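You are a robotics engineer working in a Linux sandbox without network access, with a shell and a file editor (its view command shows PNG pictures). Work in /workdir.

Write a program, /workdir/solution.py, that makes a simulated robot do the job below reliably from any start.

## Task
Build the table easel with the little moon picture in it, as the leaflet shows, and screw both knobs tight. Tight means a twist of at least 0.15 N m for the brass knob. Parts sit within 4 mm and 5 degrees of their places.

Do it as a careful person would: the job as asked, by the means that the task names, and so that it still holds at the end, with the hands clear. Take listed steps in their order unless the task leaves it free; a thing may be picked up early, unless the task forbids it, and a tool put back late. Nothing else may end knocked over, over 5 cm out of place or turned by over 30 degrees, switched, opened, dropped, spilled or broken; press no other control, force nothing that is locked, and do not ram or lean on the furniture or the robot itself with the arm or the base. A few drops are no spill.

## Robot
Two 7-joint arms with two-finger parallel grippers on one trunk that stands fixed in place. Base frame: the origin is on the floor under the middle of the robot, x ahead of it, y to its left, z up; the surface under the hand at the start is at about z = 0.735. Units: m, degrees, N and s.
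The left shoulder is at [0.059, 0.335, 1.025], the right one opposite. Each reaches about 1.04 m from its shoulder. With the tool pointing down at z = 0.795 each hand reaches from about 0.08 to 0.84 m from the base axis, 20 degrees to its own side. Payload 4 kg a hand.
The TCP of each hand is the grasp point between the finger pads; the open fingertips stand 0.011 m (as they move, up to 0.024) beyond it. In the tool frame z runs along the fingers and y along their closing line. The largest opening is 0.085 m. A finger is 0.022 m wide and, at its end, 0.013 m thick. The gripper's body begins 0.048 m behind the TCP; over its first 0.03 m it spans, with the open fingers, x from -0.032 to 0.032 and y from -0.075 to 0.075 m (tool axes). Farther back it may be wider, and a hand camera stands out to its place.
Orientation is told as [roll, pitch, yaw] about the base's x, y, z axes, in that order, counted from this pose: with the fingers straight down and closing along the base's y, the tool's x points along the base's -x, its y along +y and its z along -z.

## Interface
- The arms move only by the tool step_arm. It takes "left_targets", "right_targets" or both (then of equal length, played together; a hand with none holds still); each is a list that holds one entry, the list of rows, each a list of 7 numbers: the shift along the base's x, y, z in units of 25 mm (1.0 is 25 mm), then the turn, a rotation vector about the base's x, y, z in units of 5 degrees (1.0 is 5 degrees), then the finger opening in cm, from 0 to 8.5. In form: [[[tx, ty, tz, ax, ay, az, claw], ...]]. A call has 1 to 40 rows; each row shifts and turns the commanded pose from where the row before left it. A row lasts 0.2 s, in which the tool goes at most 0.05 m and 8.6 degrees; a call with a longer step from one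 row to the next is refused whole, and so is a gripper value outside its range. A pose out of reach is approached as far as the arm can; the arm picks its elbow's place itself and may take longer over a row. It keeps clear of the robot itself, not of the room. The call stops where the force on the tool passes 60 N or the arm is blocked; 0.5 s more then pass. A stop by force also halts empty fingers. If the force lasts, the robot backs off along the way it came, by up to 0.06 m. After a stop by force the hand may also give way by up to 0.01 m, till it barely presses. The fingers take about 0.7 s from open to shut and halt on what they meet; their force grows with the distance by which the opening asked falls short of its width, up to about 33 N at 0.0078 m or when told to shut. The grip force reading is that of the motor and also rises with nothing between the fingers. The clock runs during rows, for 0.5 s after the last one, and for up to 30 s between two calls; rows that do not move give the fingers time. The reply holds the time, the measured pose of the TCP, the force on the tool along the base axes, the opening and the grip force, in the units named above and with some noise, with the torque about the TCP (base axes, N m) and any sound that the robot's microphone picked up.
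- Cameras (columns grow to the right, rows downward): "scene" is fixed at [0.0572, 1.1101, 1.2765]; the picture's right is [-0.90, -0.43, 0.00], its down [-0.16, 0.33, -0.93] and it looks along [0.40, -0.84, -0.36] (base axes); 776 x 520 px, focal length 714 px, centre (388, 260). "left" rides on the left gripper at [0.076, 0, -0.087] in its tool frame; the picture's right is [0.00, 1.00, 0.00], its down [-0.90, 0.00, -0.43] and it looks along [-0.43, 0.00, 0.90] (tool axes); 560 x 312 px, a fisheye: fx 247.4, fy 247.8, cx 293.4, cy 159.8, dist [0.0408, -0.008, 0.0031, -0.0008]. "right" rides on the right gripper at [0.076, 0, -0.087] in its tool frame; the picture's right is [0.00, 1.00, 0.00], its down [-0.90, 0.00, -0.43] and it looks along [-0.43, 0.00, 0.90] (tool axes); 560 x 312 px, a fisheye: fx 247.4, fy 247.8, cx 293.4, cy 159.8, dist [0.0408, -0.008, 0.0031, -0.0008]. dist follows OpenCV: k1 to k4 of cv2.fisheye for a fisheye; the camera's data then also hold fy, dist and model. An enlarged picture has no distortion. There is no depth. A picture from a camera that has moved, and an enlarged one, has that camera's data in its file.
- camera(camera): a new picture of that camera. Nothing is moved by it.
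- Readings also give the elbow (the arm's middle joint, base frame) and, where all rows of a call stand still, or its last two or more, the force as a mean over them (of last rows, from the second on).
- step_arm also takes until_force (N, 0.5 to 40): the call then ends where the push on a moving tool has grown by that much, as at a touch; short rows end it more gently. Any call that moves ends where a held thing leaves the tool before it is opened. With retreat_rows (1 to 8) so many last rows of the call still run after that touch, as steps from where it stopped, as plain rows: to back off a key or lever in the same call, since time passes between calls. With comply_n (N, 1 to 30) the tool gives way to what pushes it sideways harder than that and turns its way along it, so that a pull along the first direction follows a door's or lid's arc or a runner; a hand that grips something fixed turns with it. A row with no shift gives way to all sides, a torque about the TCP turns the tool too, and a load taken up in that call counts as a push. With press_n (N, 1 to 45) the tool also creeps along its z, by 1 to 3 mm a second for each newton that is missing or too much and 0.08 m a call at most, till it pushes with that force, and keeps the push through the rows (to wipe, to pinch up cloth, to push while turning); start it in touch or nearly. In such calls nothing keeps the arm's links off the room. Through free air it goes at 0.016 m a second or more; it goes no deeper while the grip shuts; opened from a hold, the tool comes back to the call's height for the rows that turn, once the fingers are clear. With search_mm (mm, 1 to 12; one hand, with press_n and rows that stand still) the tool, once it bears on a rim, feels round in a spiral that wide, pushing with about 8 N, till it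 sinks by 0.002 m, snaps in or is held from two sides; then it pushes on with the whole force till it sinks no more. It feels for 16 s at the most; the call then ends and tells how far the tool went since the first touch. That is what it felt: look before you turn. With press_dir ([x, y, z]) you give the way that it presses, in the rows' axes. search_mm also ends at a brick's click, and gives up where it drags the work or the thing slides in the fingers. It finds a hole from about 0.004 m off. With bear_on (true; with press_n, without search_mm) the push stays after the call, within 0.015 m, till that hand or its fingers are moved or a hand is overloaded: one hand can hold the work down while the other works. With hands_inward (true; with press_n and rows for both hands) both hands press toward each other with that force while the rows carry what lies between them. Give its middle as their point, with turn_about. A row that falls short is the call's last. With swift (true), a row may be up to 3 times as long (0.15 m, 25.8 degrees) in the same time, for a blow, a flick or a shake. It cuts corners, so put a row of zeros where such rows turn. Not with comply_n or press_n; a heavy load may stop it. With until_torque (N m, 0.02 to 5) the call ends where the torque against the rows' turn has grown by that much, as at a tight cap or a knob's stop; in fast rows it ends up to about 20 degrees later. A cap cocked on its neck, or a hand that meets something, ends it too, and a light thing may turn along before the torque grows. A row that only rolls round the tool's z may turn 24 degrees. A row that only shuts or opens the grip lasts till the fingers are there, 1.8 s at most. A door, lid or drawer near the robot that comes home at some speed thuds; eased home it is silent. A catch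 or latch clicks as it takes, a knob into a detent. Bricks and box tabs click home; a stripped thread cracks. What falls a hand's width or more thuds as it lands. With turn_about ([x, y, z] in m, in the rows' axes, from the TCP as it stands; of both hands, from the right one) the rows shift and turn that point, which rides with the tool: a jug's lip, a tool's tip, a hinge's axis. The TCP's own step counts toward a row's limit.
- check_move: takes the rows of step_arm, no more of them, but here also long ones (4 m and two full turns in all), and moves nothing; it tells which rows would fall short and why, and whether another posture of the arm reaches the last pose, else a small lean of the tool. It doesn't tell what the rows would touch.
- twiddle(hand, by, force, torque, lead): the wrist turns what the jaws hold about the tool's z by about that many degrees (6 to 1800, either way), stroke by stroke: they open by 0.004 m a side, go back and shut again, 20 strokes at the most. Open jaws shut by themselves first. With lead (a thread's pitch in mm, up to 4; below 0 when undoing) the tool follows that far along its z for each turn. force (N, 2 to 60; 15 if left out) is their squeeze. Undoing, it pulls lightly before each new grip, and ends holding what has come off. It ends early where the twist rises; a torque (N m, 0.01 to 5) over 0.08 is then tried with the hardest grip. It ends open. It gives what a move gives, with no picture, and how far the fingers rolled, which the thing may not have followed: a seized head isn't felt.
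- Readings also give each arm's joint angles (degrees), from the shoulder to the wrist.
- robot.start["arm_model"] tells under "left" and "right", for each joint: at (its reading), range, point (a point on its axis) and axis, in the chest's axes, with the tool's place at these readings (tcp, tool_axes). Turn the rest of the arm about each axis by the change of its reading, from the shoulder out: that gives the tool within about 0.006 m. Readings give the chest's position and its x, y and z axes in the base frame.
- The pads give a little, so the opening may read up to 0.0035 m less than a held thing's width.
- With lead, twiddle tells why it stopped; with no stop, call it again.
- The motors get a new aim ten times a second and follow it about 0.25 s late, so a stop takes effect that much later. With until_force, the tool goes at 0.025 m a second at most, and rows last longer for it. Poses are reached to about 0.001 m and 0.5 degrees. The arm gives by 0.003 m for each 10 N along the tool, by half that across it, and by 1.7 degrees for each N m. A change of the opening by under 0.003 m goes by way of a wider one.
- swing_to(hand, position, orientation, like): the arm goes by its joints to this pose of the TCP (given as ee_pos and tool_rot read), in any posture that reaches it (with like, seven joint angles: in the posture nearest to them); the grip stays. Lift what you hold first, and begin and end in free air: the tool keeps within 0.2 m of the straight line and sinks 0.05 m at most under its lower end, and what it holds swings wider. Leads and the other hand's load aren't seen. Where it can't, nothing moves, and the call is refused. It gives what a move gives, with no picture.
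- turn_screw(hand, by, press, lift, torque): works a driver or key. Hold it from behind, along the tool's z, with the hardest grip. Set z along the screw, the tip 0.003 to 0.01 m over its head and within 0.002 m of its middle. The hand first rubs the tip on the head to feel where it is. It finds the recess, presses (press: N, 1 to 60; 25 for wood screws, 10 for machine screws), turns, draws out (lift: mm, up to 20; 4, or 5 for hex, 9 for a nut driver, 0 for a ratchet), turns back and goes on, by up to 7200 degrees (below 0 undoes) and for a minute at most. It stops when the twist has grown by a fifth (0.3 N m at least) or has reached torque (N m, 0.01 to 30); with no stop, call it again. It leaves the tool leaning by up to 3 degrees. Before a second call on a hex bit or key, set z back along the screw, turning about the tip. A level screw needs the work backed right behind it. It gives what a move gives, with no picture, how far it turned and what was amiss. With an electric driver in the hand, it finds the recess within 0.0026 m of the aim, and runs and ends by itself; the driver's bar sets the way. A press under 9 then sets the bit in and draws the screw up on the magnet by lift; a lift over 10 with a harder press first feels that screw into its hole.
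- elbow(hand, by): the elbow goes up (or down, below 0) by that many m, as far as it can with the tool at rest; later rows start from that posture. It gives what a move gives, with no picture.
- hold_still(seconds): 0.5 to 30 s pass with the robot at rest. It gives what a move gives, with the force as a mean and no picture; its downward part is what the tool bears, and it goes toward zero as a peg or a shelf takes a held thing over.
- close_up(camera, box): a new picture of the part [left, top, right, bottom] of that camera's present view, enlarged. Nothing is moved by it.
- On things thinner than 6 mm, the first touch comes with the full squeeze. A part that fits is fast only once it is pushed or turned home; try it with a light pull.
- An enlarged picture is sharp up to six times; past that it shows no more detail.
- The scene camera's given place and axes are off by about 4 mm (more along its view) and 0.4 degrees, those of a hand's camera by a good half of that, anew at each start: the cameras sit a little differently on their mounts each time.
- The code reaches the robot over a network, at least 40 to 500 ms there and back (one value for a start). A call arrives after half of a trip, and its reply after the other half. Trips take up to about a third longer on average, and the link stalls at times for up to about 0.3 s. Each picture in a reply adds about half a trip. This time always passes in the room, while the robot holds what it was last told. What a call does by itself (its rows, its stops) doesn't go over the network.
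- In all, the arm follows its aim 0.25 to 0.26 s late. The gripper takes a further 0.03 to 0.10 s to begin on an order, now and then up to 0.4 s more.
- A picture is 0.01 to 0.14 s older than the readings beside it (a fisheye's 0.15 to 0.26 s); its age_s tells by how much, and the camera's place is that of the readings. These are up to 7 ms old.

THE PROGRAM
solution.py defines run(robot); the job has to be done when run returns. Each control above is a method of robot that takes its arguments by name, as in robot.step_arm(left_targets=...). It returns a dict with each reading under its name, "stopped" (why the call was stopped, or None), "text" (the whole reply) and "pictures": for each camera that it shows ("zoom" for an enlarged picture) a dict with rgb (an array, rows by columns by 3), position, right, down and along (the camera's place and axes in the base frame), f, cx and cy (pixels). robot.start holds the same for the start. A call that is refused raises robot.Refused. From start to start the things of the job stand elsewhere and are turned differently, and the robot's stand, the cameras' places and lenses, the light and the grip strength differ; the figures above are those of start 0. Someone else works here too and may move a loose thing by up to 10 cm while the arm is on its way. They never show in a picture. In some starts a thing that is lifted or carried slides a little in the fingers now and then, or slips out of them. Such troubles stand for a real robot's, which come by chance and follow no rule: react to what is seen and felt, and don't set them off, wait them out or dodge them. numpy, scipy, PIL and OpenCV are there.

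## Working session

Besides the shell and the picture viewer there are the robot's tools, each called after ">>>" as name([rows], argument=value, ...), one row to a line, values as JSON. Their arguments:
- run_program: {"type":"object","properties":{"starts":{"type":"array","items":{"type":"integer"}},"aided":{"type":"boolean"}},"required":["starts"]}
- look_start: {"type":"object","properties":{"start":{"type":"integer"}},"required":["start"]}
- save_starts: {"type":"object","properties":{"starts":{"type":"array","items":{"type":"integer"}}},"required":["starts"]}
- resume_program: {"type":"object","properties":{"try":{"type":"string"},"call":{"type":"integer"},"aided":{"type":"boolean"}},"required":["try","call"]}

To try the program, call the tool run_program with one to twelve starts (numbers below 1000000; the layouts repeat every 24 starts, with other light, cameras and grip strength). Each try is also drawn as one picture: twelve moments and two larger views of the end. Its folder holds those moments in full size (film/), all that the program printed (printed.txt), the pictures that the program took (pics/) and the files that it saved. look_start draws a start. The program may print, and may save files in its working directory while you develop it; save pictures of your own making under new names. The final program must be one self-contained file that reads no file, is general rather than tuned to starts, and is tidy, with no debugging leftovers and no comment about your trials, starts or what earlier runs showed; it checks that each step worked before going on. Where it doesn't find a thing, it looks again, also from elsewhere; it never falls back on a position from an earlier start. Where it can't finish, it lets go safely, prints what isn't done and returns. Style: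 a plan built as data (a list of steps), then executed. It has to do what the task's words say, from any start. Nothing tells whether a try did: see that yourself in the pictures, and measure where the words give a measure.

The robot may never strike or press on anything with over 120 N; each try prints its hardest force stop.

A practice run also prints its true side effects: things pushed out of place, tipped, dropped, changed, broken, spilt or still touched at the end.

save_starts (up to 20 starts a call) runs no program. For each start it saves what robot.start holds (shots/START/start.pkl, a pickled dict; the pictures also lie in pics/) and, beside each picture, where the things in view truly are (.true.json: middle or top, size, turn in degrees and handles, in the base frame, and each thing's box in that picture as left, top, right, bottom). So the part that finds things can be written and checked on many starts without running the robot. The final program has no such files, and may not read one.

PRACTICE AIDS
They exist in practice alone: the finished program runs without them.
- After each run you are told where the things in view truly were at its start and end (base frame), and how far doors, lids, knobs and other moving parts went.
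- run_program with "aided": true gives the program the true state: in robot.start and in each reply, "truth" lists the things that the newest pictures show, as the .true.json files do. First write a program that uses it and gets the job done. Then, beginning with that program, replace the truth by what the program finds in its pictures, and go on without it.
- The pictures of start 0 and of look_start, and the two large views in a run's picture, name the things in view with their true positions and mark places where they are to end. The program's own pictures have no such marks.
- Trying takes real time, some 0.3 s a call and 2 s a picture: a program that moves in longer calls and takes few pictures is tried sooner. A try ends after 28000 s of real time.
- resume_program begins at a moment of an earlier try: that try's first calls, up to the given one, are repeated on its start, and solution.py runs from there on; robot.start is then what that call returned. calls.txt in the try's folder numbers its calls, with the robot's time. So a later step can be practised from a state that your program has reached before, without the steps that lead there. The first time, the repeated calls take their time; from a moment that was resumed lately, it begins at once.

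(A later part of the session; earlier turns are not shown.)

```bash
cd /workdir; ls; ls src dev runs shots | head -100; cat src/10_geometry.py
```

```text
dev
pics
runs
shots
solution.py
src
start0
dev:
e1.py
e2.py
e3.py
e4.py
e5.py
iktest.py
meas.py
meas2.py
meas3.py
mont.py
p1.pkl
xlib.py

runs:
002_start0
003_start0
004_start0
005_start0
006_start0
007_start0
008_start7
008_start8
009_start1
009_start11
009_start12
009_start13
009_start15
009_start17
009_start19
009_start2
009_start3
009_start4
009_start5
009_start6

shots:
0
1
10
11
12
13
14
15
16
17
18
19
2
3
4
5
6
7
8
9

src:
10_geometry.py
30_arms.py
"""Build the table easel with the moon picture in it and screw both knobs tight.

The hand cameras find every part by fitting its edges; each move is simulated for reach and
clearance before it is made. PLAN, at the end of the file, lists the steps.
Units are metres, degrees and newtons; a pose is a 4 x 4 matrix in the base frame.
"""
import itertools

import cv2
import numpy as np
from scipy.spatial.transform import Rotation

MM = 0.001
X, Y, Z = np.eye(3)
TABLE_Z = 0.735


class Trouble(Exception):
    """A step did not work out; it may be tried again."""


# ---------------------------------------------------------------- geometry

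def unit(v):
    return v / (np.linalg.norm(v, axis=-1, keepdims=True) + 1e-12)


def wrap(angle):
    return (angle + 180.0) % 360.0 - 180.0


def rodrigues(vector):
    return cv2.Rodrigues(np.asarray(vector, float))[0]


def rotation_vector(matrix):
    return Rotation.from_matrix(matrix[:3, :3]).as_rotvec()


def frame(position=(0, 0, 0), axes=None):
    pose = np.eye(4)
    pose[:3, 3] = position
    if axes is not None:
        pose[:3, :3] = axes
    return pose


def shift(x=0.0, y=0.0, z=0.0):
    return frame((x, y, z))


def spin(axis, angle):
    return frame(axes=rodrigues(np.radians(angle) * axis))


def inverse(pose):
    return frame(-pose[:3, 3] @ pose[:3, :3], pose[:3, :3].T)


def apply(pose, points):
    return np.asarray(points) @ pose[:3, :3].T + pose[:3, 3]


def on_table(x, y, yaw):
    return shift(x, y, TABLE_Z) @ spin(Z, yaw)


def heading(direction):
    return np.degrees(np.arctan2(direction[1], direction[0]))


def distance(a, b):
    return np.linalg.norm(a[:3, 3] - b[:3, 3])


def angle_between(a, b):
    return np.degrees(np.linalg.norm(rotation_vector(inverse(a) @ b)))


class Boxes:
    """A set of oriented boxes, for clearance and for lines of sight."""

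    def __init__(self, poses=(), halves=()):
        self.poses = np.reshape(np.asarray(poses, float), (-1, 4, 4))
        self.halves = np.reshape(np.asarray(halves, float), (-1, 3))

    @classmethod
    def spans(cls, *spans):
        """Boxes along the axes, each given as (x0, x1, y0, y1, z0, z1) in mm."""
        ends = np.reshape(np.array(spans, float), (-1, 3, 2)) * MM
        return cls([frame(middle) for middle in ends.mean(2)], np.abs(ends[..., 1] - ends[..., 0]) / 2)

    @classmethod
    def join(cls, sets):
        sets = [cls(), *sets]
        return cls(np.concatenate([s.poses for s in sets]), np.concatenate([s.halves for s in sets]))

    def __add__(self, other):
        return Boxes.join([self, other])

    def at(self, pose):
        return Boxes(pose @ self.poses, self.halves)

    def grown(self, by):
        return Boxes(self.poses, np.maximum(self.halves + by, 1e-5))

    def corners(self):
        signs = np.array(list(itertools.product((-1, 1), repeat=3)))
        local = signs * self.halves[:, None]
        return local @ self.poses[:, :3, :3].transpose(0, 2, 1) + self.poses[:, None, :3, 3]

    def gap(self, other, enough=0.05):
        """The least separation of the two sets, below 0 where they overlap, at most `enough`."""
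        offset = self.poses[:, None, :3, 3] - other.poses[None, :, :3, 3]
        local = np.einsum('nmi,mij->nmj', offset, other.poses[:, :3, :3])
        outside = np.linalg.norm(np.maximum(np.abs(local) - other.halves, 0), axis=2)
        i, j = np.nonzero(outside - np.linalg.norm(self.halves, axis=1)[:, None] < enough)
        if not len(i):
            return enough
        a, b = self.poses[i, :3, :3].transpose(0, 2, 1), other.poses[j, :3, :3].transpose(0, 2, 1)
        crossed = np.cross(a[:, :, None], b[:, None]).reshape(-1, 9, 3)
        crossed = np.where(np.linalg.norm(crossed, axis=2, keepdims=True) > 1e-3, unit(crossed), a[:, :1])
        axes = np.concatenate([a, b, crossed], axis=1).transpose(0, 2, 1)
        apart = (np.abs(offset[i, j][:, None] @ axes) - self.halves[i][:, None] @ np.abs(a @ axes)
                 - other.halves[j][:, None] @ np.abs(b @ axes))
        return min(enough, apart[:, 0].max(1).min())

    def hide(self, points, eye):
        """For each point, whether a box lies between it and the eye."""
        axes = self.poses[:, :3, :3]
        start = (points[None] - self.poses[:, None, :3, 3]) @ axes
        way = (eye - points)[None] @ axes + 1e-12
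        low, high = (-self.halves[:, None] - start) / way, (self.halves[:, None] - start) / way
        enter, leave = np.minimum(low, high).max(2), np.maximum(low, high).min(2)
        return ((enter < leave) & (leave > 0) & (enter < 1)).any(0)
```

```bash
cd /workdir; cat src/30_arms.py; cat dev/meas.py
```

```text
# ---------------------------------------------------------------- arms

DOWN = frame(axes=np.diag([-1.0, 1.0, -1.0]))
HAND_CAMERA = frame((0.076, 0, -0.087), np.array([Y, unit(np.array([-0.9026, 0, -0.4306])),
                                                  unit(np.array([-0.4306, 0, 0.9026]))]).T)
OPEN = 0.085
WRIST_BACK = 0.31
ARM_REACH = 0.727
HAND_BODY = Boxes.spans((-31, 31, -42, 42, -100, -47), (-20, 20, -74, 74, -96, -31),
                        (-37, 37, -37, 37, -240, -100), (-44, 44, -44, 44, -355, -240),
                        (-53, -28, -15, 15, -121, -82), (30, 78, -48, 48, -169, -139))
CAMERA_BODY = Boxes.spans((62, 101, -15, 15, -116, -81), (30, 70, -8, 8, -126, -100))


def fingertip(width):
    """How far the fingertips stand beyond the TCP at this opening."""
    return np.interp(width, (0, 0.014, 0.028, 0.043, 0.06, 0.075, 0.085),
                     (0.024, 0.0239, 0.0231, 0.0215, 0.0185, 0.0145, 0.011))


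def finger_boxes(width):
    half, tip = width / 2 / MM, fingertip(width) / MM
    return Boxes.join(Boxes.spans((-11, 11, side * half, side * (half + 13), tip - 39, tip),
                                  (-14, 14, side * (half + 1), side * (half + 31), tip - 54, tip - 39),
                                  (-19, 19, side * min(half, 20), side * (half + 14), -60, tip - 50))
                      for side in (-1, 1))


def hand_boxes(width):
    return HAND_BODY + CAMERA_BODY + finger_boxes(width)


def swing_twist(pose):
    """Split a tool's orientation into its lean from straight down and its turn about itself."""
    axis = np.cross(-Z, pose[:3, 2])
    swing = unit(axis) * np.arctan2(np.linalg.norm(axis), -pose[2, 2])
    return swing, heading(-rodrigues(-swing) @ pose[:3, 0])


def glide(start, end, long_way=False, step=0.04, angle=8.0):
    """The poses, one row apart, of a straight move; the hand may turn the long way round."""
    (swing0, twist0), (swing1, twist1) = swing_twist(start), swing_twist(end)
    twist = wrap(twist1 - twist0)
    if long_way:
        twist -= np.copysign(360.0, twist)

    def pose_at(t):
        axes = rodrigues(swing0 + t * (swing1 - swing0)) @ (spin(Z, twist0 + t * twist) @ DOWN)[:3, :3]
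        return frame(start[:3, 3] + t * (end[:3, 3] - start[:3, 3]), axes)

    rate = max(angle_between(pose_at(t), pose_at(t + 0.02)) for t in (0.0, 0.49, 0.98)) / 0.02
    count = int(np.ceil(max(distance(start, end) / step, rate / angle, 1)))
    return [pose_at(k / count) for k in range(1, count + 1)]


class Arm:
    """One arm: its readings, and a model that tells how it will follow a path."""

    def __init__(self, name, start):
        self.name = name
        self.side = 1 if name == 'left' else -1
        model = start['arm_model'][name]
        chest = frame(start['chest position'], np.array(start['chest axes']).T)
        self.zero = np.array(model['at'])
        self.limits = np.array(model['range'])
        self.points = apply(chest, model['point'])
        self.axes = unit(np.array(model['axis']) @ chest[:3, :3].T)
        self.tool = chest @ frame(model['tcp'], Rotation.from_matrix(np.array(model['tool_axes']).T).as_matrix())
        self.shoulder = self.points[1]
        self.claw = OPEN
        self.read(start)

    def read(self, reply):
        axes = Rotation.from_euler('xyz', reply[f'{self.name}_tool_rot'], degrees=True).as_matrix()
        self.pose = frame(reply[f'{self.name}_ee_pos'], axes) @ DOWN
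        self.joints = np.array(reply[f'{self.name}_joint angles'], float)
        self.width = reply[f'{self.name}_gripper_width']
        self.force = np.array(reply[f'{self.name}_ft_force'], float)
        self.torque = np.array(reply[f'{self.name}_wrist_torque'], float)

    def forward(self, joints):
        """The tool's pose, and each joint's axis and place."""
        turn, move = np.eye(3), np.zeros(3)
        axes, points = np.empty((7, 3)), np.empty((7, 3))
        for k, angle in enumerate(np.radians(joints - self.zero)):
            axes[k], points[k] = turn @ self.axes[k], turn @ self.points[k] + move
            turn = turn @ rodrigues(self.axes[k] * angle)
            move = points[k] - turn @ self.points[k]
        return frame(move, turn) @ self.tool, axes, points

    def follow(self, joints, path):
        """The joint angles along a path, or None where the arm would not get through it well."""
        track = []
        for goal in path:
            if self.slack(goal) < 0:
                return None
            before = joints
            for share in (0.5, 1.0, 1.0):
                pose, axes, points = self.forward(joints)
                error = np.r_[goal[:3, 3] - pose[:3, 3], cv2.Rodrigues(goal[:3, :3] @ pose[:3, :3].T)[0].ravel()]
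                jacobian = np.vstack([np.cross(axes, pose[:3, 3] - points).T, axes.T])
                step = jacobian.T @ np.linalg.solve(jacobian @ jacobian.T + 1e-4 * np.eye(6), error * share)
                joints = joints + np.degrees(step)
            beyond = np.maximum(self.limits[:, 0] + 2 - joints, joints - self.limits[:, 1] + 2)
            outward = (joints - before) * (joints - self.limits.mean(1)) > 0
            if (outward & (beyond > 0)).any() or np.abs(joints - before).max() > 35:
                return None
            track.append(joints)
        return track

    def slack(self, pose):
        """How much farther from the shoulder the wrist could go than it is at this pose."""
        return ARM_REACH - np.linalg.norm(pose[:3, 3] - WRIST_BACK * pose[:3, 2] - self.shoulder)

    def link_boxes(self, joints):
        points = self.forward(joints)[2]
        poses, halves = [], []
        for a, b in ((points[1], points[3]), (points[3], points[5])):
            along = unit(b - a)
            across = unit(np.cross(along, Z + 0.01 * X))
            poses.append(frame((a + b) / 2, np.array([across, np.cross(along, across), along]).T))
            halves.append((0.046, 0.046, np.linalg.norm(b - a) / 2 + 0.04))
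        return Boxes(poses, halves)

    def boxes(self):
        return hand_boxes(self.width).at(self.pose) + self.link_boxes(self.joints)

    def rows(self, path):
        """The rows of step_arm that lead from the measured pose along a path."""
        rows = []
        for before, after in zip([self.pose, *path], path):
            move = (after[:3, 3] - before[:3, 3]) / 0.025
            turn = np.degrees(rotation_vector(after @ inverse(before))) / 5
            rows.append([float(v) for v in (*move, *turn, self.claw * 100)])
        return rows


import numpy as np, cv2, pickle, sys
from scipy.spatial.transform import Rotation as Rot
from scipy.optimize import least_squares
from scipy.ndimage import map_coordinates
def rot(ax,deg): return Rot.from_rotvec(np.radians(deg)*np.array(ax,float)).as_matrix()
def T(p=(0,0,0),R=np.eye(3)):
    M=np.eye(4);M[:3,:3]=R;M[:3,3]=p;return M
class V:
    def __init__(s,z):
        s.z=z; s.c0=np.array(z['position']); R=np.array([z['right'],z['down'],z['along']]).T
        u,_,vt=np.linalg.svd(R); s.R0=u@vt; s.f,s.cx,s.cy=z['f'],z['cx'],z['cy']; s.hand=z['hand']
        s.img=cv2.GaussianBlur(z['rgb'].astype(np.float32),(0,0),0.7)
    def pose(s,cal): return s.c0+s.R0@cal[:3]*1e-3, s.R0@Rot.from_rotvec(np.radians(cal[3:6])).as_matrix()
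    def proj(s,P,cal):
        c,R=s.pose(cal); Q=(P-c)@R; f=s.f*(1+(cal[6]*0.01 if len(cal)>6 else 0))
        return np.stack([f*Q[:,0]/Q[:,2]+s.cx-0.5,f*Q[:,1]/Q[:,2]+s.cy-0.5],1)
class M:
    def __init__(s): s.P=[];s.D=[];s.N=[];s.boxes=[]
    def seg(s,a,b,n1,n2,F,n=14):
        t=(np.arange(n)[:,None]+1)/(n+1); a=np.array(a,float);b=np.array(b,float)
        s.P.append((a+(b-a)*t)@F[:3,:3].T+F[:3,3]); d=(b-a)/np.linalg.norm(b-a)
        s.D.append(np.tile(F[:3,:3]@d,(n,1))); s.N.append(np.tile(np.array([F[:3,:3]@n1,F[:3,:3]@n2]),(n,1,1)))
    def box(s,lo,hi,F=np.eye(4),skip=()):
        lo=np.array(lo,float);hi=np.array(hi,float); s.boxes.append((lo,hi,F)); E=np.eye(3)
        for k in range(3):
            i,j=[(1,2),(0,2),(0,1)][k]
            for si in(-1,1):
                for sj in(-1,1):
                    nm='xyz'[i]+'-+'[si>0]+'xyz'[j]+'-+'[sj>0]
                    if any(q in nm for q in skip): continue
                    a=lo.copy();a[i]=hi[i] if si>0 else lo[i];a[j]=hi[j] if sj>0 else lo[j];b=a.copy();b[k]=hi[k]
                    s.seg(a,b,si*E[i],sj*E[j],F)
    def sq(s,c,w,F,wy=None):
        wy=wy or w
        q=[(-1,-1),(1,-1),(1,1),(-1,1)]
        for k in range(4):
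            a=np.array(c)+[q[k][0]*w/2,q[k][1]*wy/2,0];b=np.array(c)+[q[(k+1)%4][0]*w/2,q[(k+1)%4][1]*wy/2,0]
            s.seg(a,b,[0,0,1],[0,0,1],F,8)
    def circ(s,c,r,F,ax=((1,0,0),(0,1,0))):
        e1,e2=np.array(ax,float); n=np.cross(e1,e2)
        for t in np.arange(24)*np.pi/12:
            p=np.array(c)+r*(np.cos(t)*e1+np.sin(t)*e2); d=-np.sin(t)*e1+np.cos(t)*e2
            s.seg(p-d*1e-2,p+d*1e-2,n,n,F,1)
    def done(s):
        s.P=np.concatenate(s.P);s.D=np.concatenate(s.D);s.N=np.concatenate(s.N);return s
def visible(m,W,c):
    cl=(np.linalg.inv(W)@[*c,1])[:3]*1e3
    v=cl-m.P; v/=np.linalg.norm(v,axis=1)[:,None]
    ok=np.einsum('nkj,nj->nk',m.N,v).max(1)>0.2
    for lo,hi,F in m.boxes:
        o=(m.P-F[:3,3])@F[:3,:3]; d=v@F[:3,:3]+1e-12
        t1=(lo+.3-o)/d;t2=(hi-.3-o)/d
        a=np.minimum(t1,t2).max(1);b=np.maximum(t1,t2).min(1)
        ok&=~((a<b)&(b>0))
    return ok
def world(W,P): return P*1e-3@W[:3,:3].T+W[:3,3]
def search(v,cal,m,W,w):
    idx=np.nonzero(visible(m,W,v.pose(cal)[0]))[0]
    u=v.proj(world(W,m.P[idx]),cal); t=v.proj(world(W,m.P[idx]+m.D[idx]),cal)-u
    t/=np.linalg.norm(t,axis=1)[:,None]; n=np.stack([-t[:,1],t[:,0]],1)
    H=v.img.shape[0]; ins=((u>6)&(u<H-7)).all(1); idx,u,t,n=idx[ins],u[ins],t[ins],n[ins]
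    if not len(idx): return idx,u,n,np.zeros(0)
    s=np.arange(-w-2,w+2.01,0.5); prof=0
    for k in(-1.5,0,1.5):
        X=(u[:,None]+n[:,None]*s[None,:,None]+t[:,None]*k).astype(np.float32)
        prof=prof+cv2.remap(v.img,X[...,0],X[...,1],cv2.INTER_LINEAR,borderMode=cv2.BORDER_REPLICATE)/3
    g=np.linalg.norm(prof[:,2:]-prof[:,:-2],axis=2); s=s[1:-1]
    pk=np.zeros_like(g,bool);pk[:,1:-1]=(g[:,1:-1]>=g[:,:-2])&(g[:,1:-1]>g[:,2:])
    sc=np.where(pk,np.sqrt(g)*np.exp(-.5*(s/w*1.3)**2),0); j=np.clip(sc.argmax(1),1,len(s)-2); r=np.arange(len(j))
    a,b,c=g[r,j-1],g[r,j],g[r,j+1]; off=s[j]+0.25*(a-c)/(a-2*b+c-1e-6)
    ok=(sc[r,j]>0)&(b>4)
    return idx[ok],(u+n*off[:,None])[ok],n[ok],np.minimum(b[ok]/15,1)
def solve(jobs,par,free,ws=(14,10,7,5,3,2,2)):
    # jobs: (view, modelfn, posefn); par: dict
    def cal(p,h): return np.array([p[h+k] for k in('x','y','z','a','b','c','f')])
    for w in ws:
        obs=[search(v,cal(par,v.hand),mf(par),pf(par),w) for v,mf,pf in jobs]
        x0=np.array([par[k] for k in free])
        def res(x):
            p=dict(par,**dict(zip(free,x))); ms={}; out=[]
            for (v,mf,pf),(idx,e,n,wt) in zip(jobs,obs):
                if mf not in ms: ms[mf]=mf(p)
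                out.append(((v.proj(world(pf(p),ms[mf].P[idx]),cal(p,v.hand))-e)*n).sum(1)*wt)
            return np.concatenate(out+[(x-x0)*0.05])
        r=least_squares(res,x0,loss='cauchy',f_scale=max(w/5,0.4),max_nfev=8,diff_step=None)
        par.update(dict(zip(free,r.x)))
    print('median res',np.median(np.abs(r.fun)),len(r.fun))
    sd=np.sqrt(np.diag(np.linalg.inv(r.jac.T@r.jac)))*0.5
    print(' '.join('%s=%.2f(%.2f)'%(k,par[k],s) for k,s in zip(free,sd)))
    return cal
def draw(jobs,par,cal,out,cols=3,sc=1.0):
    ims=[]
    for v,mf,pf in jobs:
        m=mf(par);W=pf(par);c=cal(par,v.hand);ok=visible(m,W,v.pose(c)[0])
        im=cv2.resize(np.ascontiguousarray((255*(v.z['rgb']/255.)**.7).astype(np.uint8)[...,::-1]),None,fx=sc,fy=sc)
        for u in (v.proj(world(W,m.P[ok]),c)+.5)*sc-.5:
            if np.abs(u).max()<3000: cv2.circle(im,(int(u[0]*16),int(u[1]*16)),16,(255,0,0),-1,cv2.LINE_AA,4)
        ims.append(im)
    while len(ims)%cols: ims.append(ims[0]*0)
    cv2.imwrite(out,np.vstack([np.hstack(ims[i:i+cols]) for i in range(0,len(ims),cols)]))
def flat(n): return lambda p: T([p[n+'X']*1e-3,p[n+'Y']*1e-3,0.735+p.get(n+'Z',0)*1e-3],rot([0,0,1],p[n+'W']))
def base(p):
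    m=M()
    for s in(-1,1): m.box([s*p['fx']-p['fw']/2,p['fy0'],0],[s*p['fx']+p['fw']/2,p['fy1'],p['fh']],skip=('z-',))
    F=T([0,0,p['bz']],rot([1,0,0],-p['lean']))
    m.box([-p['bl']/2,p['by0'],-p['bh']],[p['bl']/2,p['by1'],0],F)
    for s in(-1,1): m.sq([s*p['sx'],0,0],p['sw'],F,p['swy'])
    return m.done()
def ledge(p):
    m=M()
    m.box([-p['ll']/2,p['ly0'],0],[p['ll']/2,p['ly1'],p['lh']],skip=('y-z+',))
    m.box([-p['ll']/2,p['ly0'],p['lh']],[p['ll']/2,p['ly2'],p['lh2']],skip=('z-',))
    for s in(-1,1): m.sq([s*p['lx'],0,p['lh']],p['lw'],np.eye(4),p['lwy'])
    return m.done()
def bar(p):
    m=M()
    m.box([-p['tl']/2,p['ty0'],0],[p['tl']/2,p['ty1'],p['th']],skip=('x-z-','x+z-'))
    for s in(-1,1): m.circ([s*p['tx'],0,p['th']],p['tr'],np.eye(4))
    return m.done()
def mast(p):
    m=M(); m.box([0,-p['mw']/2,0],[p['ml'],p['mw']/2,p['mh']]); return m.done()
if __name__=='__main__':
    L=[V(z) for z in pickle.load(open('runs/006_start0/log.pkl','rb'))]
    p={h+k:0. for h in('left','right') for k in'xyzabcf'}
    p.update(bX=549,bY=49,bW=-17,fx=68,fw=22,fy0=-45,fy1=85,fh=10,bz=49,lean=10,bl=140,by0=-15,by1=15,bh=40,sx=50,sw=15,swy=15)
    p.update(lX=562,lY=-68,lW=-7,ll=170,ly0=-29,ly1=14,lh=12,ly2=-25,lh2=18,lx=50,lw=16,lwy=16)
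    p.update(tX=541,tY=-216,tW=-92,tl=140,ty0=-30,ty1=13,th=18,tx=50,tr=3.5)
    p.update(mX=519,mY=195,mW=3,mw=14,mh=14,ml=160)
    F={'base':(base,flat('b')),'ledge':(ledge,flat('l')),'bar':(bar,flat('t')),'mast':(mast,flat('m'))}
    jobs=[(v,*F[v.z['tag']]) for v in L if v.z['tag'] in F]
    cal=lambda p,h: np.array([p[h+k] for k in 'xyzabcf'])
    draw([jobs[i] for i in(0,2,4,5,12,17)],p,cal,'/tmp/m.png',3,0.9)
    pickle.dump(p,open('/tmp/p0.pkl','wb'))
```

```bash
cd /workdir; cat dev/e5.py; cat /tmp/lf.py; ls start0/pics; cat shots/0/pics/*scene*.true.json | head -150
```

```text
import pickle,time
def run(robot):
    arms={n:Arm(n,robot.start) for n in('left','right')}; L,Rr=arms['left'],arms['right']; log=[]
    truth={}
    def note(r):
        for t in r.get('truth') or []: truth[(t['name'],tuple(t['centre']))]=t
    note(robot.start)
    def go(goals):
        rows={}
        for n,g in goals.items():
            a=arms[n]
            for lw in(False,True):
                path=glide(a.pose,g,lw,0.045,8.3); tr=a.follow(a.joints,path)
                if tr: break
            else: print('no path',n); path=glide(a.pose,g)
            rows[n]=a.rows(path)
        m=max(map(len,rows.values()))+2
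        for n in rows: rows[n]+=[[0,0,0,0,0,0,8.5]]*(m-len(rows[n]))
        for k in range(0,m,40):
            r=robot.step_arm(**{n+'_targets':[v[k:k+40]] for n,v in rows.items()})
        for n,a in arms.items(): a.read(r)

    def snap(n,box,tag):
        r=robot.close_up(camera=n,box=box); note(r); z=r['pictures']['zoom']; z.update(hand=n,tag=tag,poses={k:(a.pose,a.joints,a.width) for k,a in arms.items()}); log.append(z)
    def eye(target,dist,yaw,lean=0,az=0):
        # the ray 11.5 deg from the tool axis passes through the target
        G=spin(Z,az)@spin(Y,-lean)@spin(Z,yaw-az)@spin(Y,11.5)@DOWN
        ray=G[:3,:3]@[-np.sin(np.radians(11.5)),0,np.cos(np.radians(11.5))]
        return frame(np.array(target)-dist*ray-G[:3,:3]@HAND_CAMERA[:3,3],G[:3,:3])
    go({'left':eye([.62,.22,.735],.43,90),'right':eye([.62,-.22,.735],.43,-90)})
    for n in arms: snap(n,[143,0,443,200],'s1')
    B=[t for k,t in truth.items() if k[0]=='easel base'][0]['centre']
    go({'left':eye([B[0]+.07,B[1]+.28,.735],.40,180),'right':eye([B[0]+.04,B[1]-.22,.735],.40,-180)})
    for n in arms: snap(n,[143,0,443,200],'s2')
    for n,a in arms.items():
        s=a.side; back=a.pose.copy()
        for yaw,lean,az in((180,15,0),(90,25,-90*s),(250,10,-45*s)):
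            go({n:eye(B,.23,yaw*s,lean,az)}); snap(n,[183,0,403,198],'cal')
        if n=='left':
            P=[t for k,t in truth.items() if k[0]=='little moon picture'][0]['centre']
            go({n:eye(P,.27,180,35,0)}); snap(n,[183,0,403,198],'pic')
            go({n:back})
    pickle.dump((log,list(truth.values())),open('log.pkl','wb'))
import sys,glob; sys.path.insert(0,'dev')
from meas import *
L=[V(z) for z in pickle.load(open('runs/003_start0/log.pkl','rb'))]
p=pickle.load(open('dev/p1.pkl','rb')); cal=np.array([p['right'+k] for k in 'xyzabc'])
def ray(v,u,cal=cal):
    c,R=v.pose(cal); d=R@[(u[0]+.5-v.cx)/v.f,(u[1]+.5-v.cy)/v.f,1]; return c,d/np.linalg.norm(d)
def tri(rs):
    A=sum(np.eye(3)-np.outer(d,d) for c,d in rs);b=sum((np.eye(3)-np.outer(d,d))@c for c,d in rs); return np.linalg.solve(A,b)
def px(x,y): return (559-(x%728)/1.3,559-(y%728)/1.3)
# panel corners seen in two views
for a,b in(((0,(98,457)),(1,(81,921+0))),((0,(369,457)),(1,(357,917))),((2,(1099,440)),(3,(1085,922))),((2,(1372,440)),(3,(1364,922)))):
    print(np.round(tri([ray(L[i],px(*u)) for i,u in(a,b)]),4))
for i,u in((1,(75,1281)),(3,(1373,1285))):
    c,d=ray(L[i],px(*u)); print('foot',np.round(c+d*(0.736-c[2])/d[2],4))
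for lean in(26,27,28,30):
  n=np.array([np.cos(np.radians(lean)),0,-np.sin(np.radians(lean))]); up=np.array([np.sin(np.radians(lean)),0,np.cos(np.radians(lean))]); o=np.array([0.681,-0.1,0.736]); out=[]
  for i,u in((0,(98,457)),(1,(81,921)),(1,(98,1262)),(0,(300,7)),(0,(300,97)),(0,(369,300)),(2,(1099,300)),(2,(822,440))):
    c,d=ray(L[i],px(*u)); P=c+d*((o-c)@n)/(d@n)-o; out.append((round(P[1]*1e3),round(P@up*1e3)))
  print(lean,out)
log,truth=pickle.load(open('runs/008_start7/log.pkl','rb')); W=[V(z) for z in log]; z6=np.zeros(6)
for name,ua,ub in(('sill top front',(0,(47,280)),(7,(280,14))),('sill bottom front',(0,(60,280)),(7,(280,84)))):
    A=[];B=[]
    for i,u in(ua,ub):
        c,d=ray(W[i],u,z6); n=np.array([d[2],-d[0]]);A.append(n);B.append(n@c[[0,2]])
    print(name,np.linalg.solve(A,B))
for i in(0,7):
    im=W[i].z['rgb'].mean(2); pr=im[270:290,:110].mean(0) if i==0 else im[:200,270:290].mean(1); print(i,pr[::3].round().astype(int))
000_left.json
000_left.png
000_right.json
000_right.png
000_scene.json
000_scene.png
{"time_s": 0.0, "things": [{"name": "easel base", "centre": [0.554, 0.065, 0.761], "size": [0.158, 0.13, 0.052], "yaw": -17.0, "tilt": 0, "foot_top_z": [0.735, 0.787], "box": [328, 269, 441, 337]}, {"name": "easel mast", "centre": [0.609, 0.2, 0.742], "size": [0.014, 0.014, 0.18], "yaw": -87.0, "tilt": 90, "foot_top_z": [0.735, 0.749], "box": [272, 321, 370, 348]}, {"name": "easel mast", "centre": [0.676, 0.263, 0.742], "size": [0.014, 0.014, 0.18], "yaw": -100.0, "tilt": 90, "foot_top_z": [0.735, 0.749], "box": [224, 325, 307, 362]}, {"name": "easel ledge", "centre": [0.561, -0.076, 0.744], "size": [0.17, 0.043, 0.018], "yaw": -7.0, "tilt": 0, "foot_top_z": [0.735, 0.753], "box": [373, 264, 456, 297]}, {"name": "easel top bar", "centre": [0.532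, -0.216, 0.744], "size": [0.14, 0.043, 0.018], "yaw": -92.0, "tilt": 0, "foot_top_z": [0.735, 0.753], "box": [429, 244, 474, 276]}, {"name": "little moon picture", "centre": [0.824, 0.211, 0.798], "size": [0.15, 0.015, 0.11], "yaw": -93.0, "tilt": 0, "foot_top_z": [0.743, 0.853], "box": [169, 239, 241, 328]}, {"name": "brass knob", "centre": [0.505, 0.297, 0.744], "size": [0.026, 0.026, 0.018], "yaw": -135.0, "tilt": 0, "foot_top_z": [0.735, 0.753], "box": [337, 365, 355, 382]}, {"name": "brass knob", "centre": [0.568, 0.418, 0.744], "size": [0.026, 0.026, 0.018], "yaw": 105.0, "tilt": 0, "foot_top_z": [0.735, 0.753], "box": [257, 394, 273, 413]}, {"name": "leaflet", "centre": [0.777, -0.1, 0.868], "size": [0.42, 0.193, 0.265], "yaw": -90.0, "tilt": 0, "foot_top_z": [0.735, 1.0], "box": [231, 121, 406, 308]}, {"name": "sealed gold glitter bottle", "centre": [0.53, 0.51, 0.793], "size": [0.035, 0.035, 0.116], "yaw": -90.0, "tilt": 0, "foot_top_z": [0.735, 0.851], "box": [228, 369, 261, 459]}, {"name": "sealed silver metallic bottle", "centre": [0.62, 0.52, 0.786], "size": [0.035, 0.035, 0.102], "yaw": -90.0, "tilt": 0, "foot_top_z": [0.735, 0.837], "box": [164, 362, 196, 432]}, {"name": "sealed base coat jar", "centre": [0.54, 0.59, 0.772], "size": [0.056, 0.056, 0.074], "yaw": -90.0, "tilt": 0, "foot_top_z": [0.735, 0.809], "box": [167, 420, 223, 502]}, {"name": "caddy handle", "centre": [0.62, 0.59, 0.791], "size": [0.036, 0.036, 0.112], "yaw": 90.0, "tilt": 0, "foot_top_z": [0.735, 0.847], "box": [118, 382, 160, 477]}]}
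```

View /workdir/start0/pics/000_scene.png

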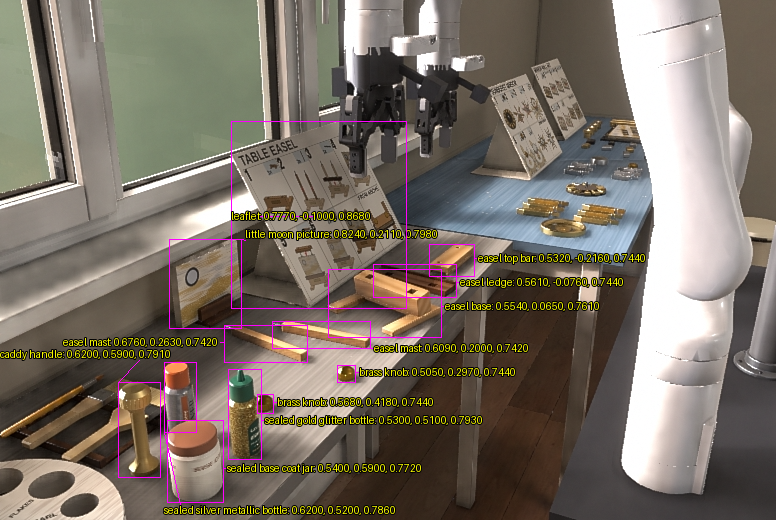

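```bash
cd /workdir; sed -i 's/(0,(47,280)),(7,(280,14))/(0,(20,280)),(7,(280,22))/; s/(0,(60,280)),(7,(280,84))/(0,(36,280)),(7,(280,83))/' /tmp/lf.py; python3 /tmp/lf.py | grep sill
python3 - <<'E'
import json,glob
for s in range(20):
    T={}
    for f in glob.glob(f'shots/{s}/pics/*.true.json'):
        for t in json.load(open(f))['things']: T[(t['name'],tuple(t['centre']))]=t
    o=[]
    for nm,k in(('easel base','B'),('easel mast','M'),('easel ledge','L'),('easel top bar','T'),('little moon picture','P'),('brass knob','K'),('leaflet','F')):
        for (n,c),t in T.items():
            if n==nm: o.append('%s(%d,%d%s)'%(k,c[0]*1000,c[1]*1000,'' if k in'KF' else ',%d'%t['yaw']))
    print(s,' '.join(o))
E
ls runs/003_start0/pics | head -30
```

```text
sill top front [0.81063744 0.89396722]
sill bottom front [0.81713169 0.86628607]
0 B(554,65,-17) M(609,200,-87) M(676,263,-100) L(561,-76,-7) T(532,-216,-92) P(824,211,-93) K(505,297) K(568,418) F(777,-100)
1 B(403,-25,71) M(443,101,-92) M(471,151,-92) L(424,-192,-19) T(409,-340,-32) P(657,184,-102) K(511,314) K(370,206) F(627,-200)
2 B(658,24,150) M(756,150,-87) M(746,195,-84) L(661,-121,-3) T(680,-270,157) P(913,173,-96) K(645,351) K(616,277)
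3 B(518,-25,90) M(516,101,-96) M(556,149,-85) L(518,-234,-9) T(505,-319,170) P(733,178,-84) K(487,280) K(577,207) F(727,-200)
4 B(582,-68,-1) M(591,37,-82) M(580,89,-93) L(559,-188,-6) T(573,-422,37) P(758,88,-102) K(643,191) K(744,228) F(777,-250)
5 B(625,119,-94) M(662,245,-85) M(641,301,-96) L(582,-67,-90) T(654,-141,-99) P(828,333,-65) K(514,167) K(568,358)
6 B(667,30,-91) M(666,168,-78) M(694,252,-72) L(668,-107,-179) T(648,-215,131) P(869,269,-64) K(727,384) K(815,157) F(877,-100)
7 B(548,5,-92) M(592,149,-86) M(563,186,-91) L(566,-140,8) T(587,-325,135) P(745,211,-92) K(502,321) K(757,360) F(777,-150)
8 B(513,-47,-108) M(544,106,-91) M(565,184,-103) L(499,-354,-14) T(516,-249,-171) P(727,222,-118) K(463,310) K(672,106) F(729,-179)
9 B(668,2,110) M(722,130,-89) M(665,184,-105) L(676,-138,4) T(671,-240,11) P(847,262,-103) K(692,303) K(746,260) F(879,-138)
10 B(574,15,-101) M(592,149,-89) M(590,195,-90) L(579,-128,4) T(561,-260,6) P(735,243,-96) K(623,246) K(534,240) F(777,-156)
11 B(549,-4,88) M(573,150,-87) M(603,188,-92) L(578,-129,-4) T(517,-276,-86) P(748,280,-69) K(647,237) K(668,96) F(777,-150)
12 B(582,13,-87) M(567,131,-83) M(624,177,-91) L(569,-151,0) T(576,-263,-172) P(726,301,-72) K(474,-9) K(736,101) F(777,-150)
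13 B(565,-99,-93) M(580,56,-91) M(590,95,-90) L(508,-295,-98) T(609,-374,-79) P(758,172,-101) K(611,134) K(642,188) F(769,-193)
14 B(618,87,89) M(688,213,-89) M(619,253,-93) L(619,-53,3) T(617,-242,170) P(763,324,-96) K(753,144) K(686,356) F(827,-100)
15 B(579,29,-90) M(590,147,-92) M(561,193,-92) L(558,-132,173) T(571,-327,-110) P(739,196,-89) K(810,146) K(576,241) F(772,-163)
16 B(556,-1,-174) M(577,105,-95) M(561,194,-87) L(565,-173,1) T(557,-287,85) P(768,163,-98) K(581,241) K(727,366) F(777,-150)
17 B(458,-47,-166) M(489,71,-86) M(538,143,-92) L(465,-188,-3) T(457,-348,0) P(705,119,-100) K(457,217) K(520,241) F(677,-200)
18 B(566,39,4) M(627,165,-100) M(592,259,-83) L(579,-100,-11) T(585,-241,124) P(764,286,-108) K(613,321) K(627,388) F(779,-119)
19 B(612,-65,-79) M(627,78,-71) M(614,140,-91) L(630,-192,0) T(622,-318,-42) P(734,268,-117) K(631,248) K(633,192) F(827,-200)
000_left.json
000_left.png
000_right.json
000_right.png
000_scene.json
000_scene.png
002_right.json
002_right.png
004_zoom.json
004_zoom.png
007_zoom.json
007_zoom.png
009_zoom.json
009_zoom.png
012_zoom.json
012_zoom.png
```

```bash
cd /workdir; python3 - <<'E'
import pickle,numpy as np,cv2
log,truth=pickle.load(open('runs/008_start7/log.pkl','rb'))
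ims=[]
for i in (0,1,2,3,7,4):
    z=log[i]; print(i,z['tag'],z['hand'],np.round(z['position'],3),np.round(z['along'],2),np.round(z['right'],2),round(z['f']),round(z['cx']),round(z['cy']))
    ims.append(z['rgb'][...,::-1])
cv2.imwrite('/tmp/m.png',np.vstack([np.hstack(ims[:3]),np.hstack(ims[3:])]))
E
```

```text
0 s1 left [0.62  0.22  1.165] [-0.    0.24 -0.97] [-1. -0.  0.] 350 281 397
1 s1 right [ 0.62  -0.221  1.165] [ 0.   -0.24 -0.97] [ 1. -0.  0.] 350 281 397
2 s2 left [0.617 0.284 1.138] [-0.24  0.   -0.97] [-0. -1. -0.] 350 281 397
3 s2 right [ 0.588 -0.216  1.136] [-0.24  0.   -0.97] [ 0. -1. -0.] 350 281 397
7 pic left [0.59  0.211 1.021] [ 0.36 -0.   -0.93] [-0. -1.  0.] 512 281 441
4 cal left [0.488 0.006 0.984] [ 0.02 -0.   -1.  ] [ 0.01 -1.    0.  ] 512 281 441
```

View /tmp/m.png

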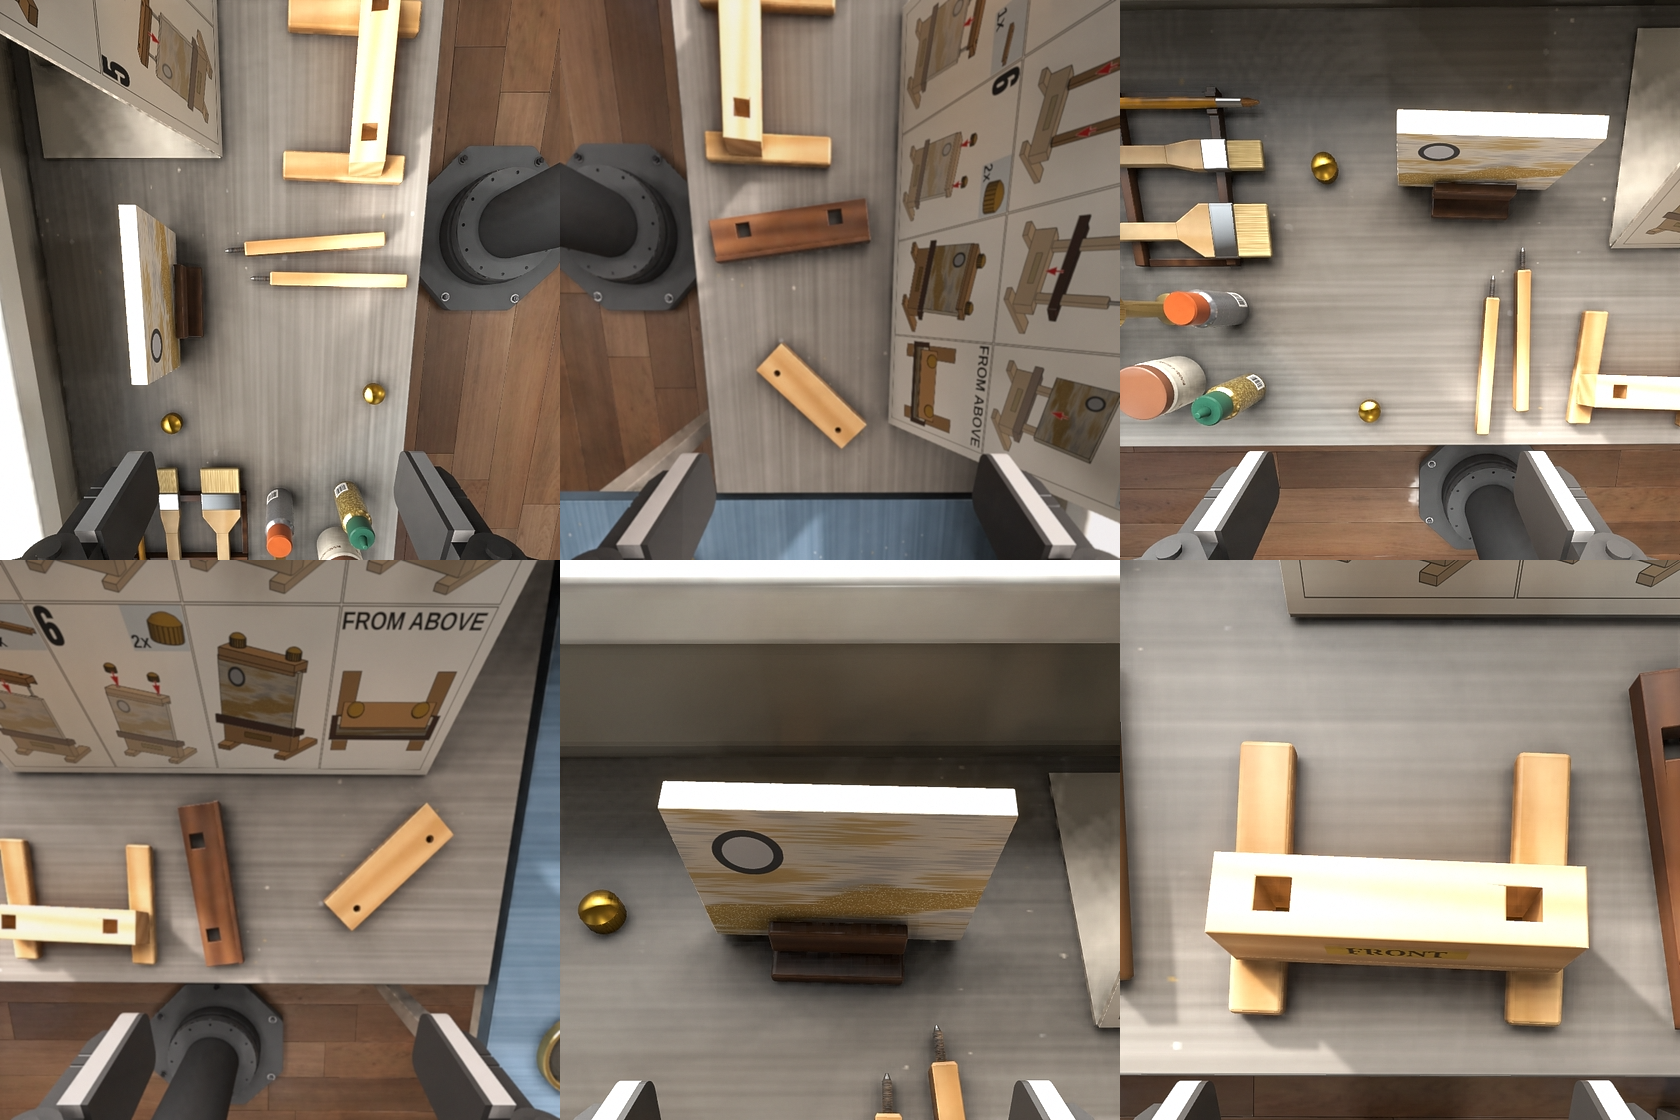

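```bash
cd /workdir; python3 - <<'E'
import pickle,numpy as np,cv2
s=pickle.load(open('shots/7/start.pkl','rb')); z=s['pictures']['scene']
im=np.ascontiguousarray(z['rgb'][...,::-1]); R=np.array([z['right'],z['down'],z['along']]).T
def pr(P): q=(np.array(P)-z['position'])@R; return (int(z['f']*q[0]/q[2]+z['cx']),int(z['f']*q[1]/q[2]+z['cy']))
for (x,h),c in(((.811,.894),(0,0,255)),((.817,.866),(0,255,0)),((.899,.735),(255,0,0))):
    for y in np.arange(-.4,.7,.03): cv2.circle(im,pr((x,y,h)),1,c,-1)
cv2.imwrite('/tmp/m.png',cv2.resize(im[80:420,:450],None,fx=2,fy=2))
E
```

```text
(no output)
```

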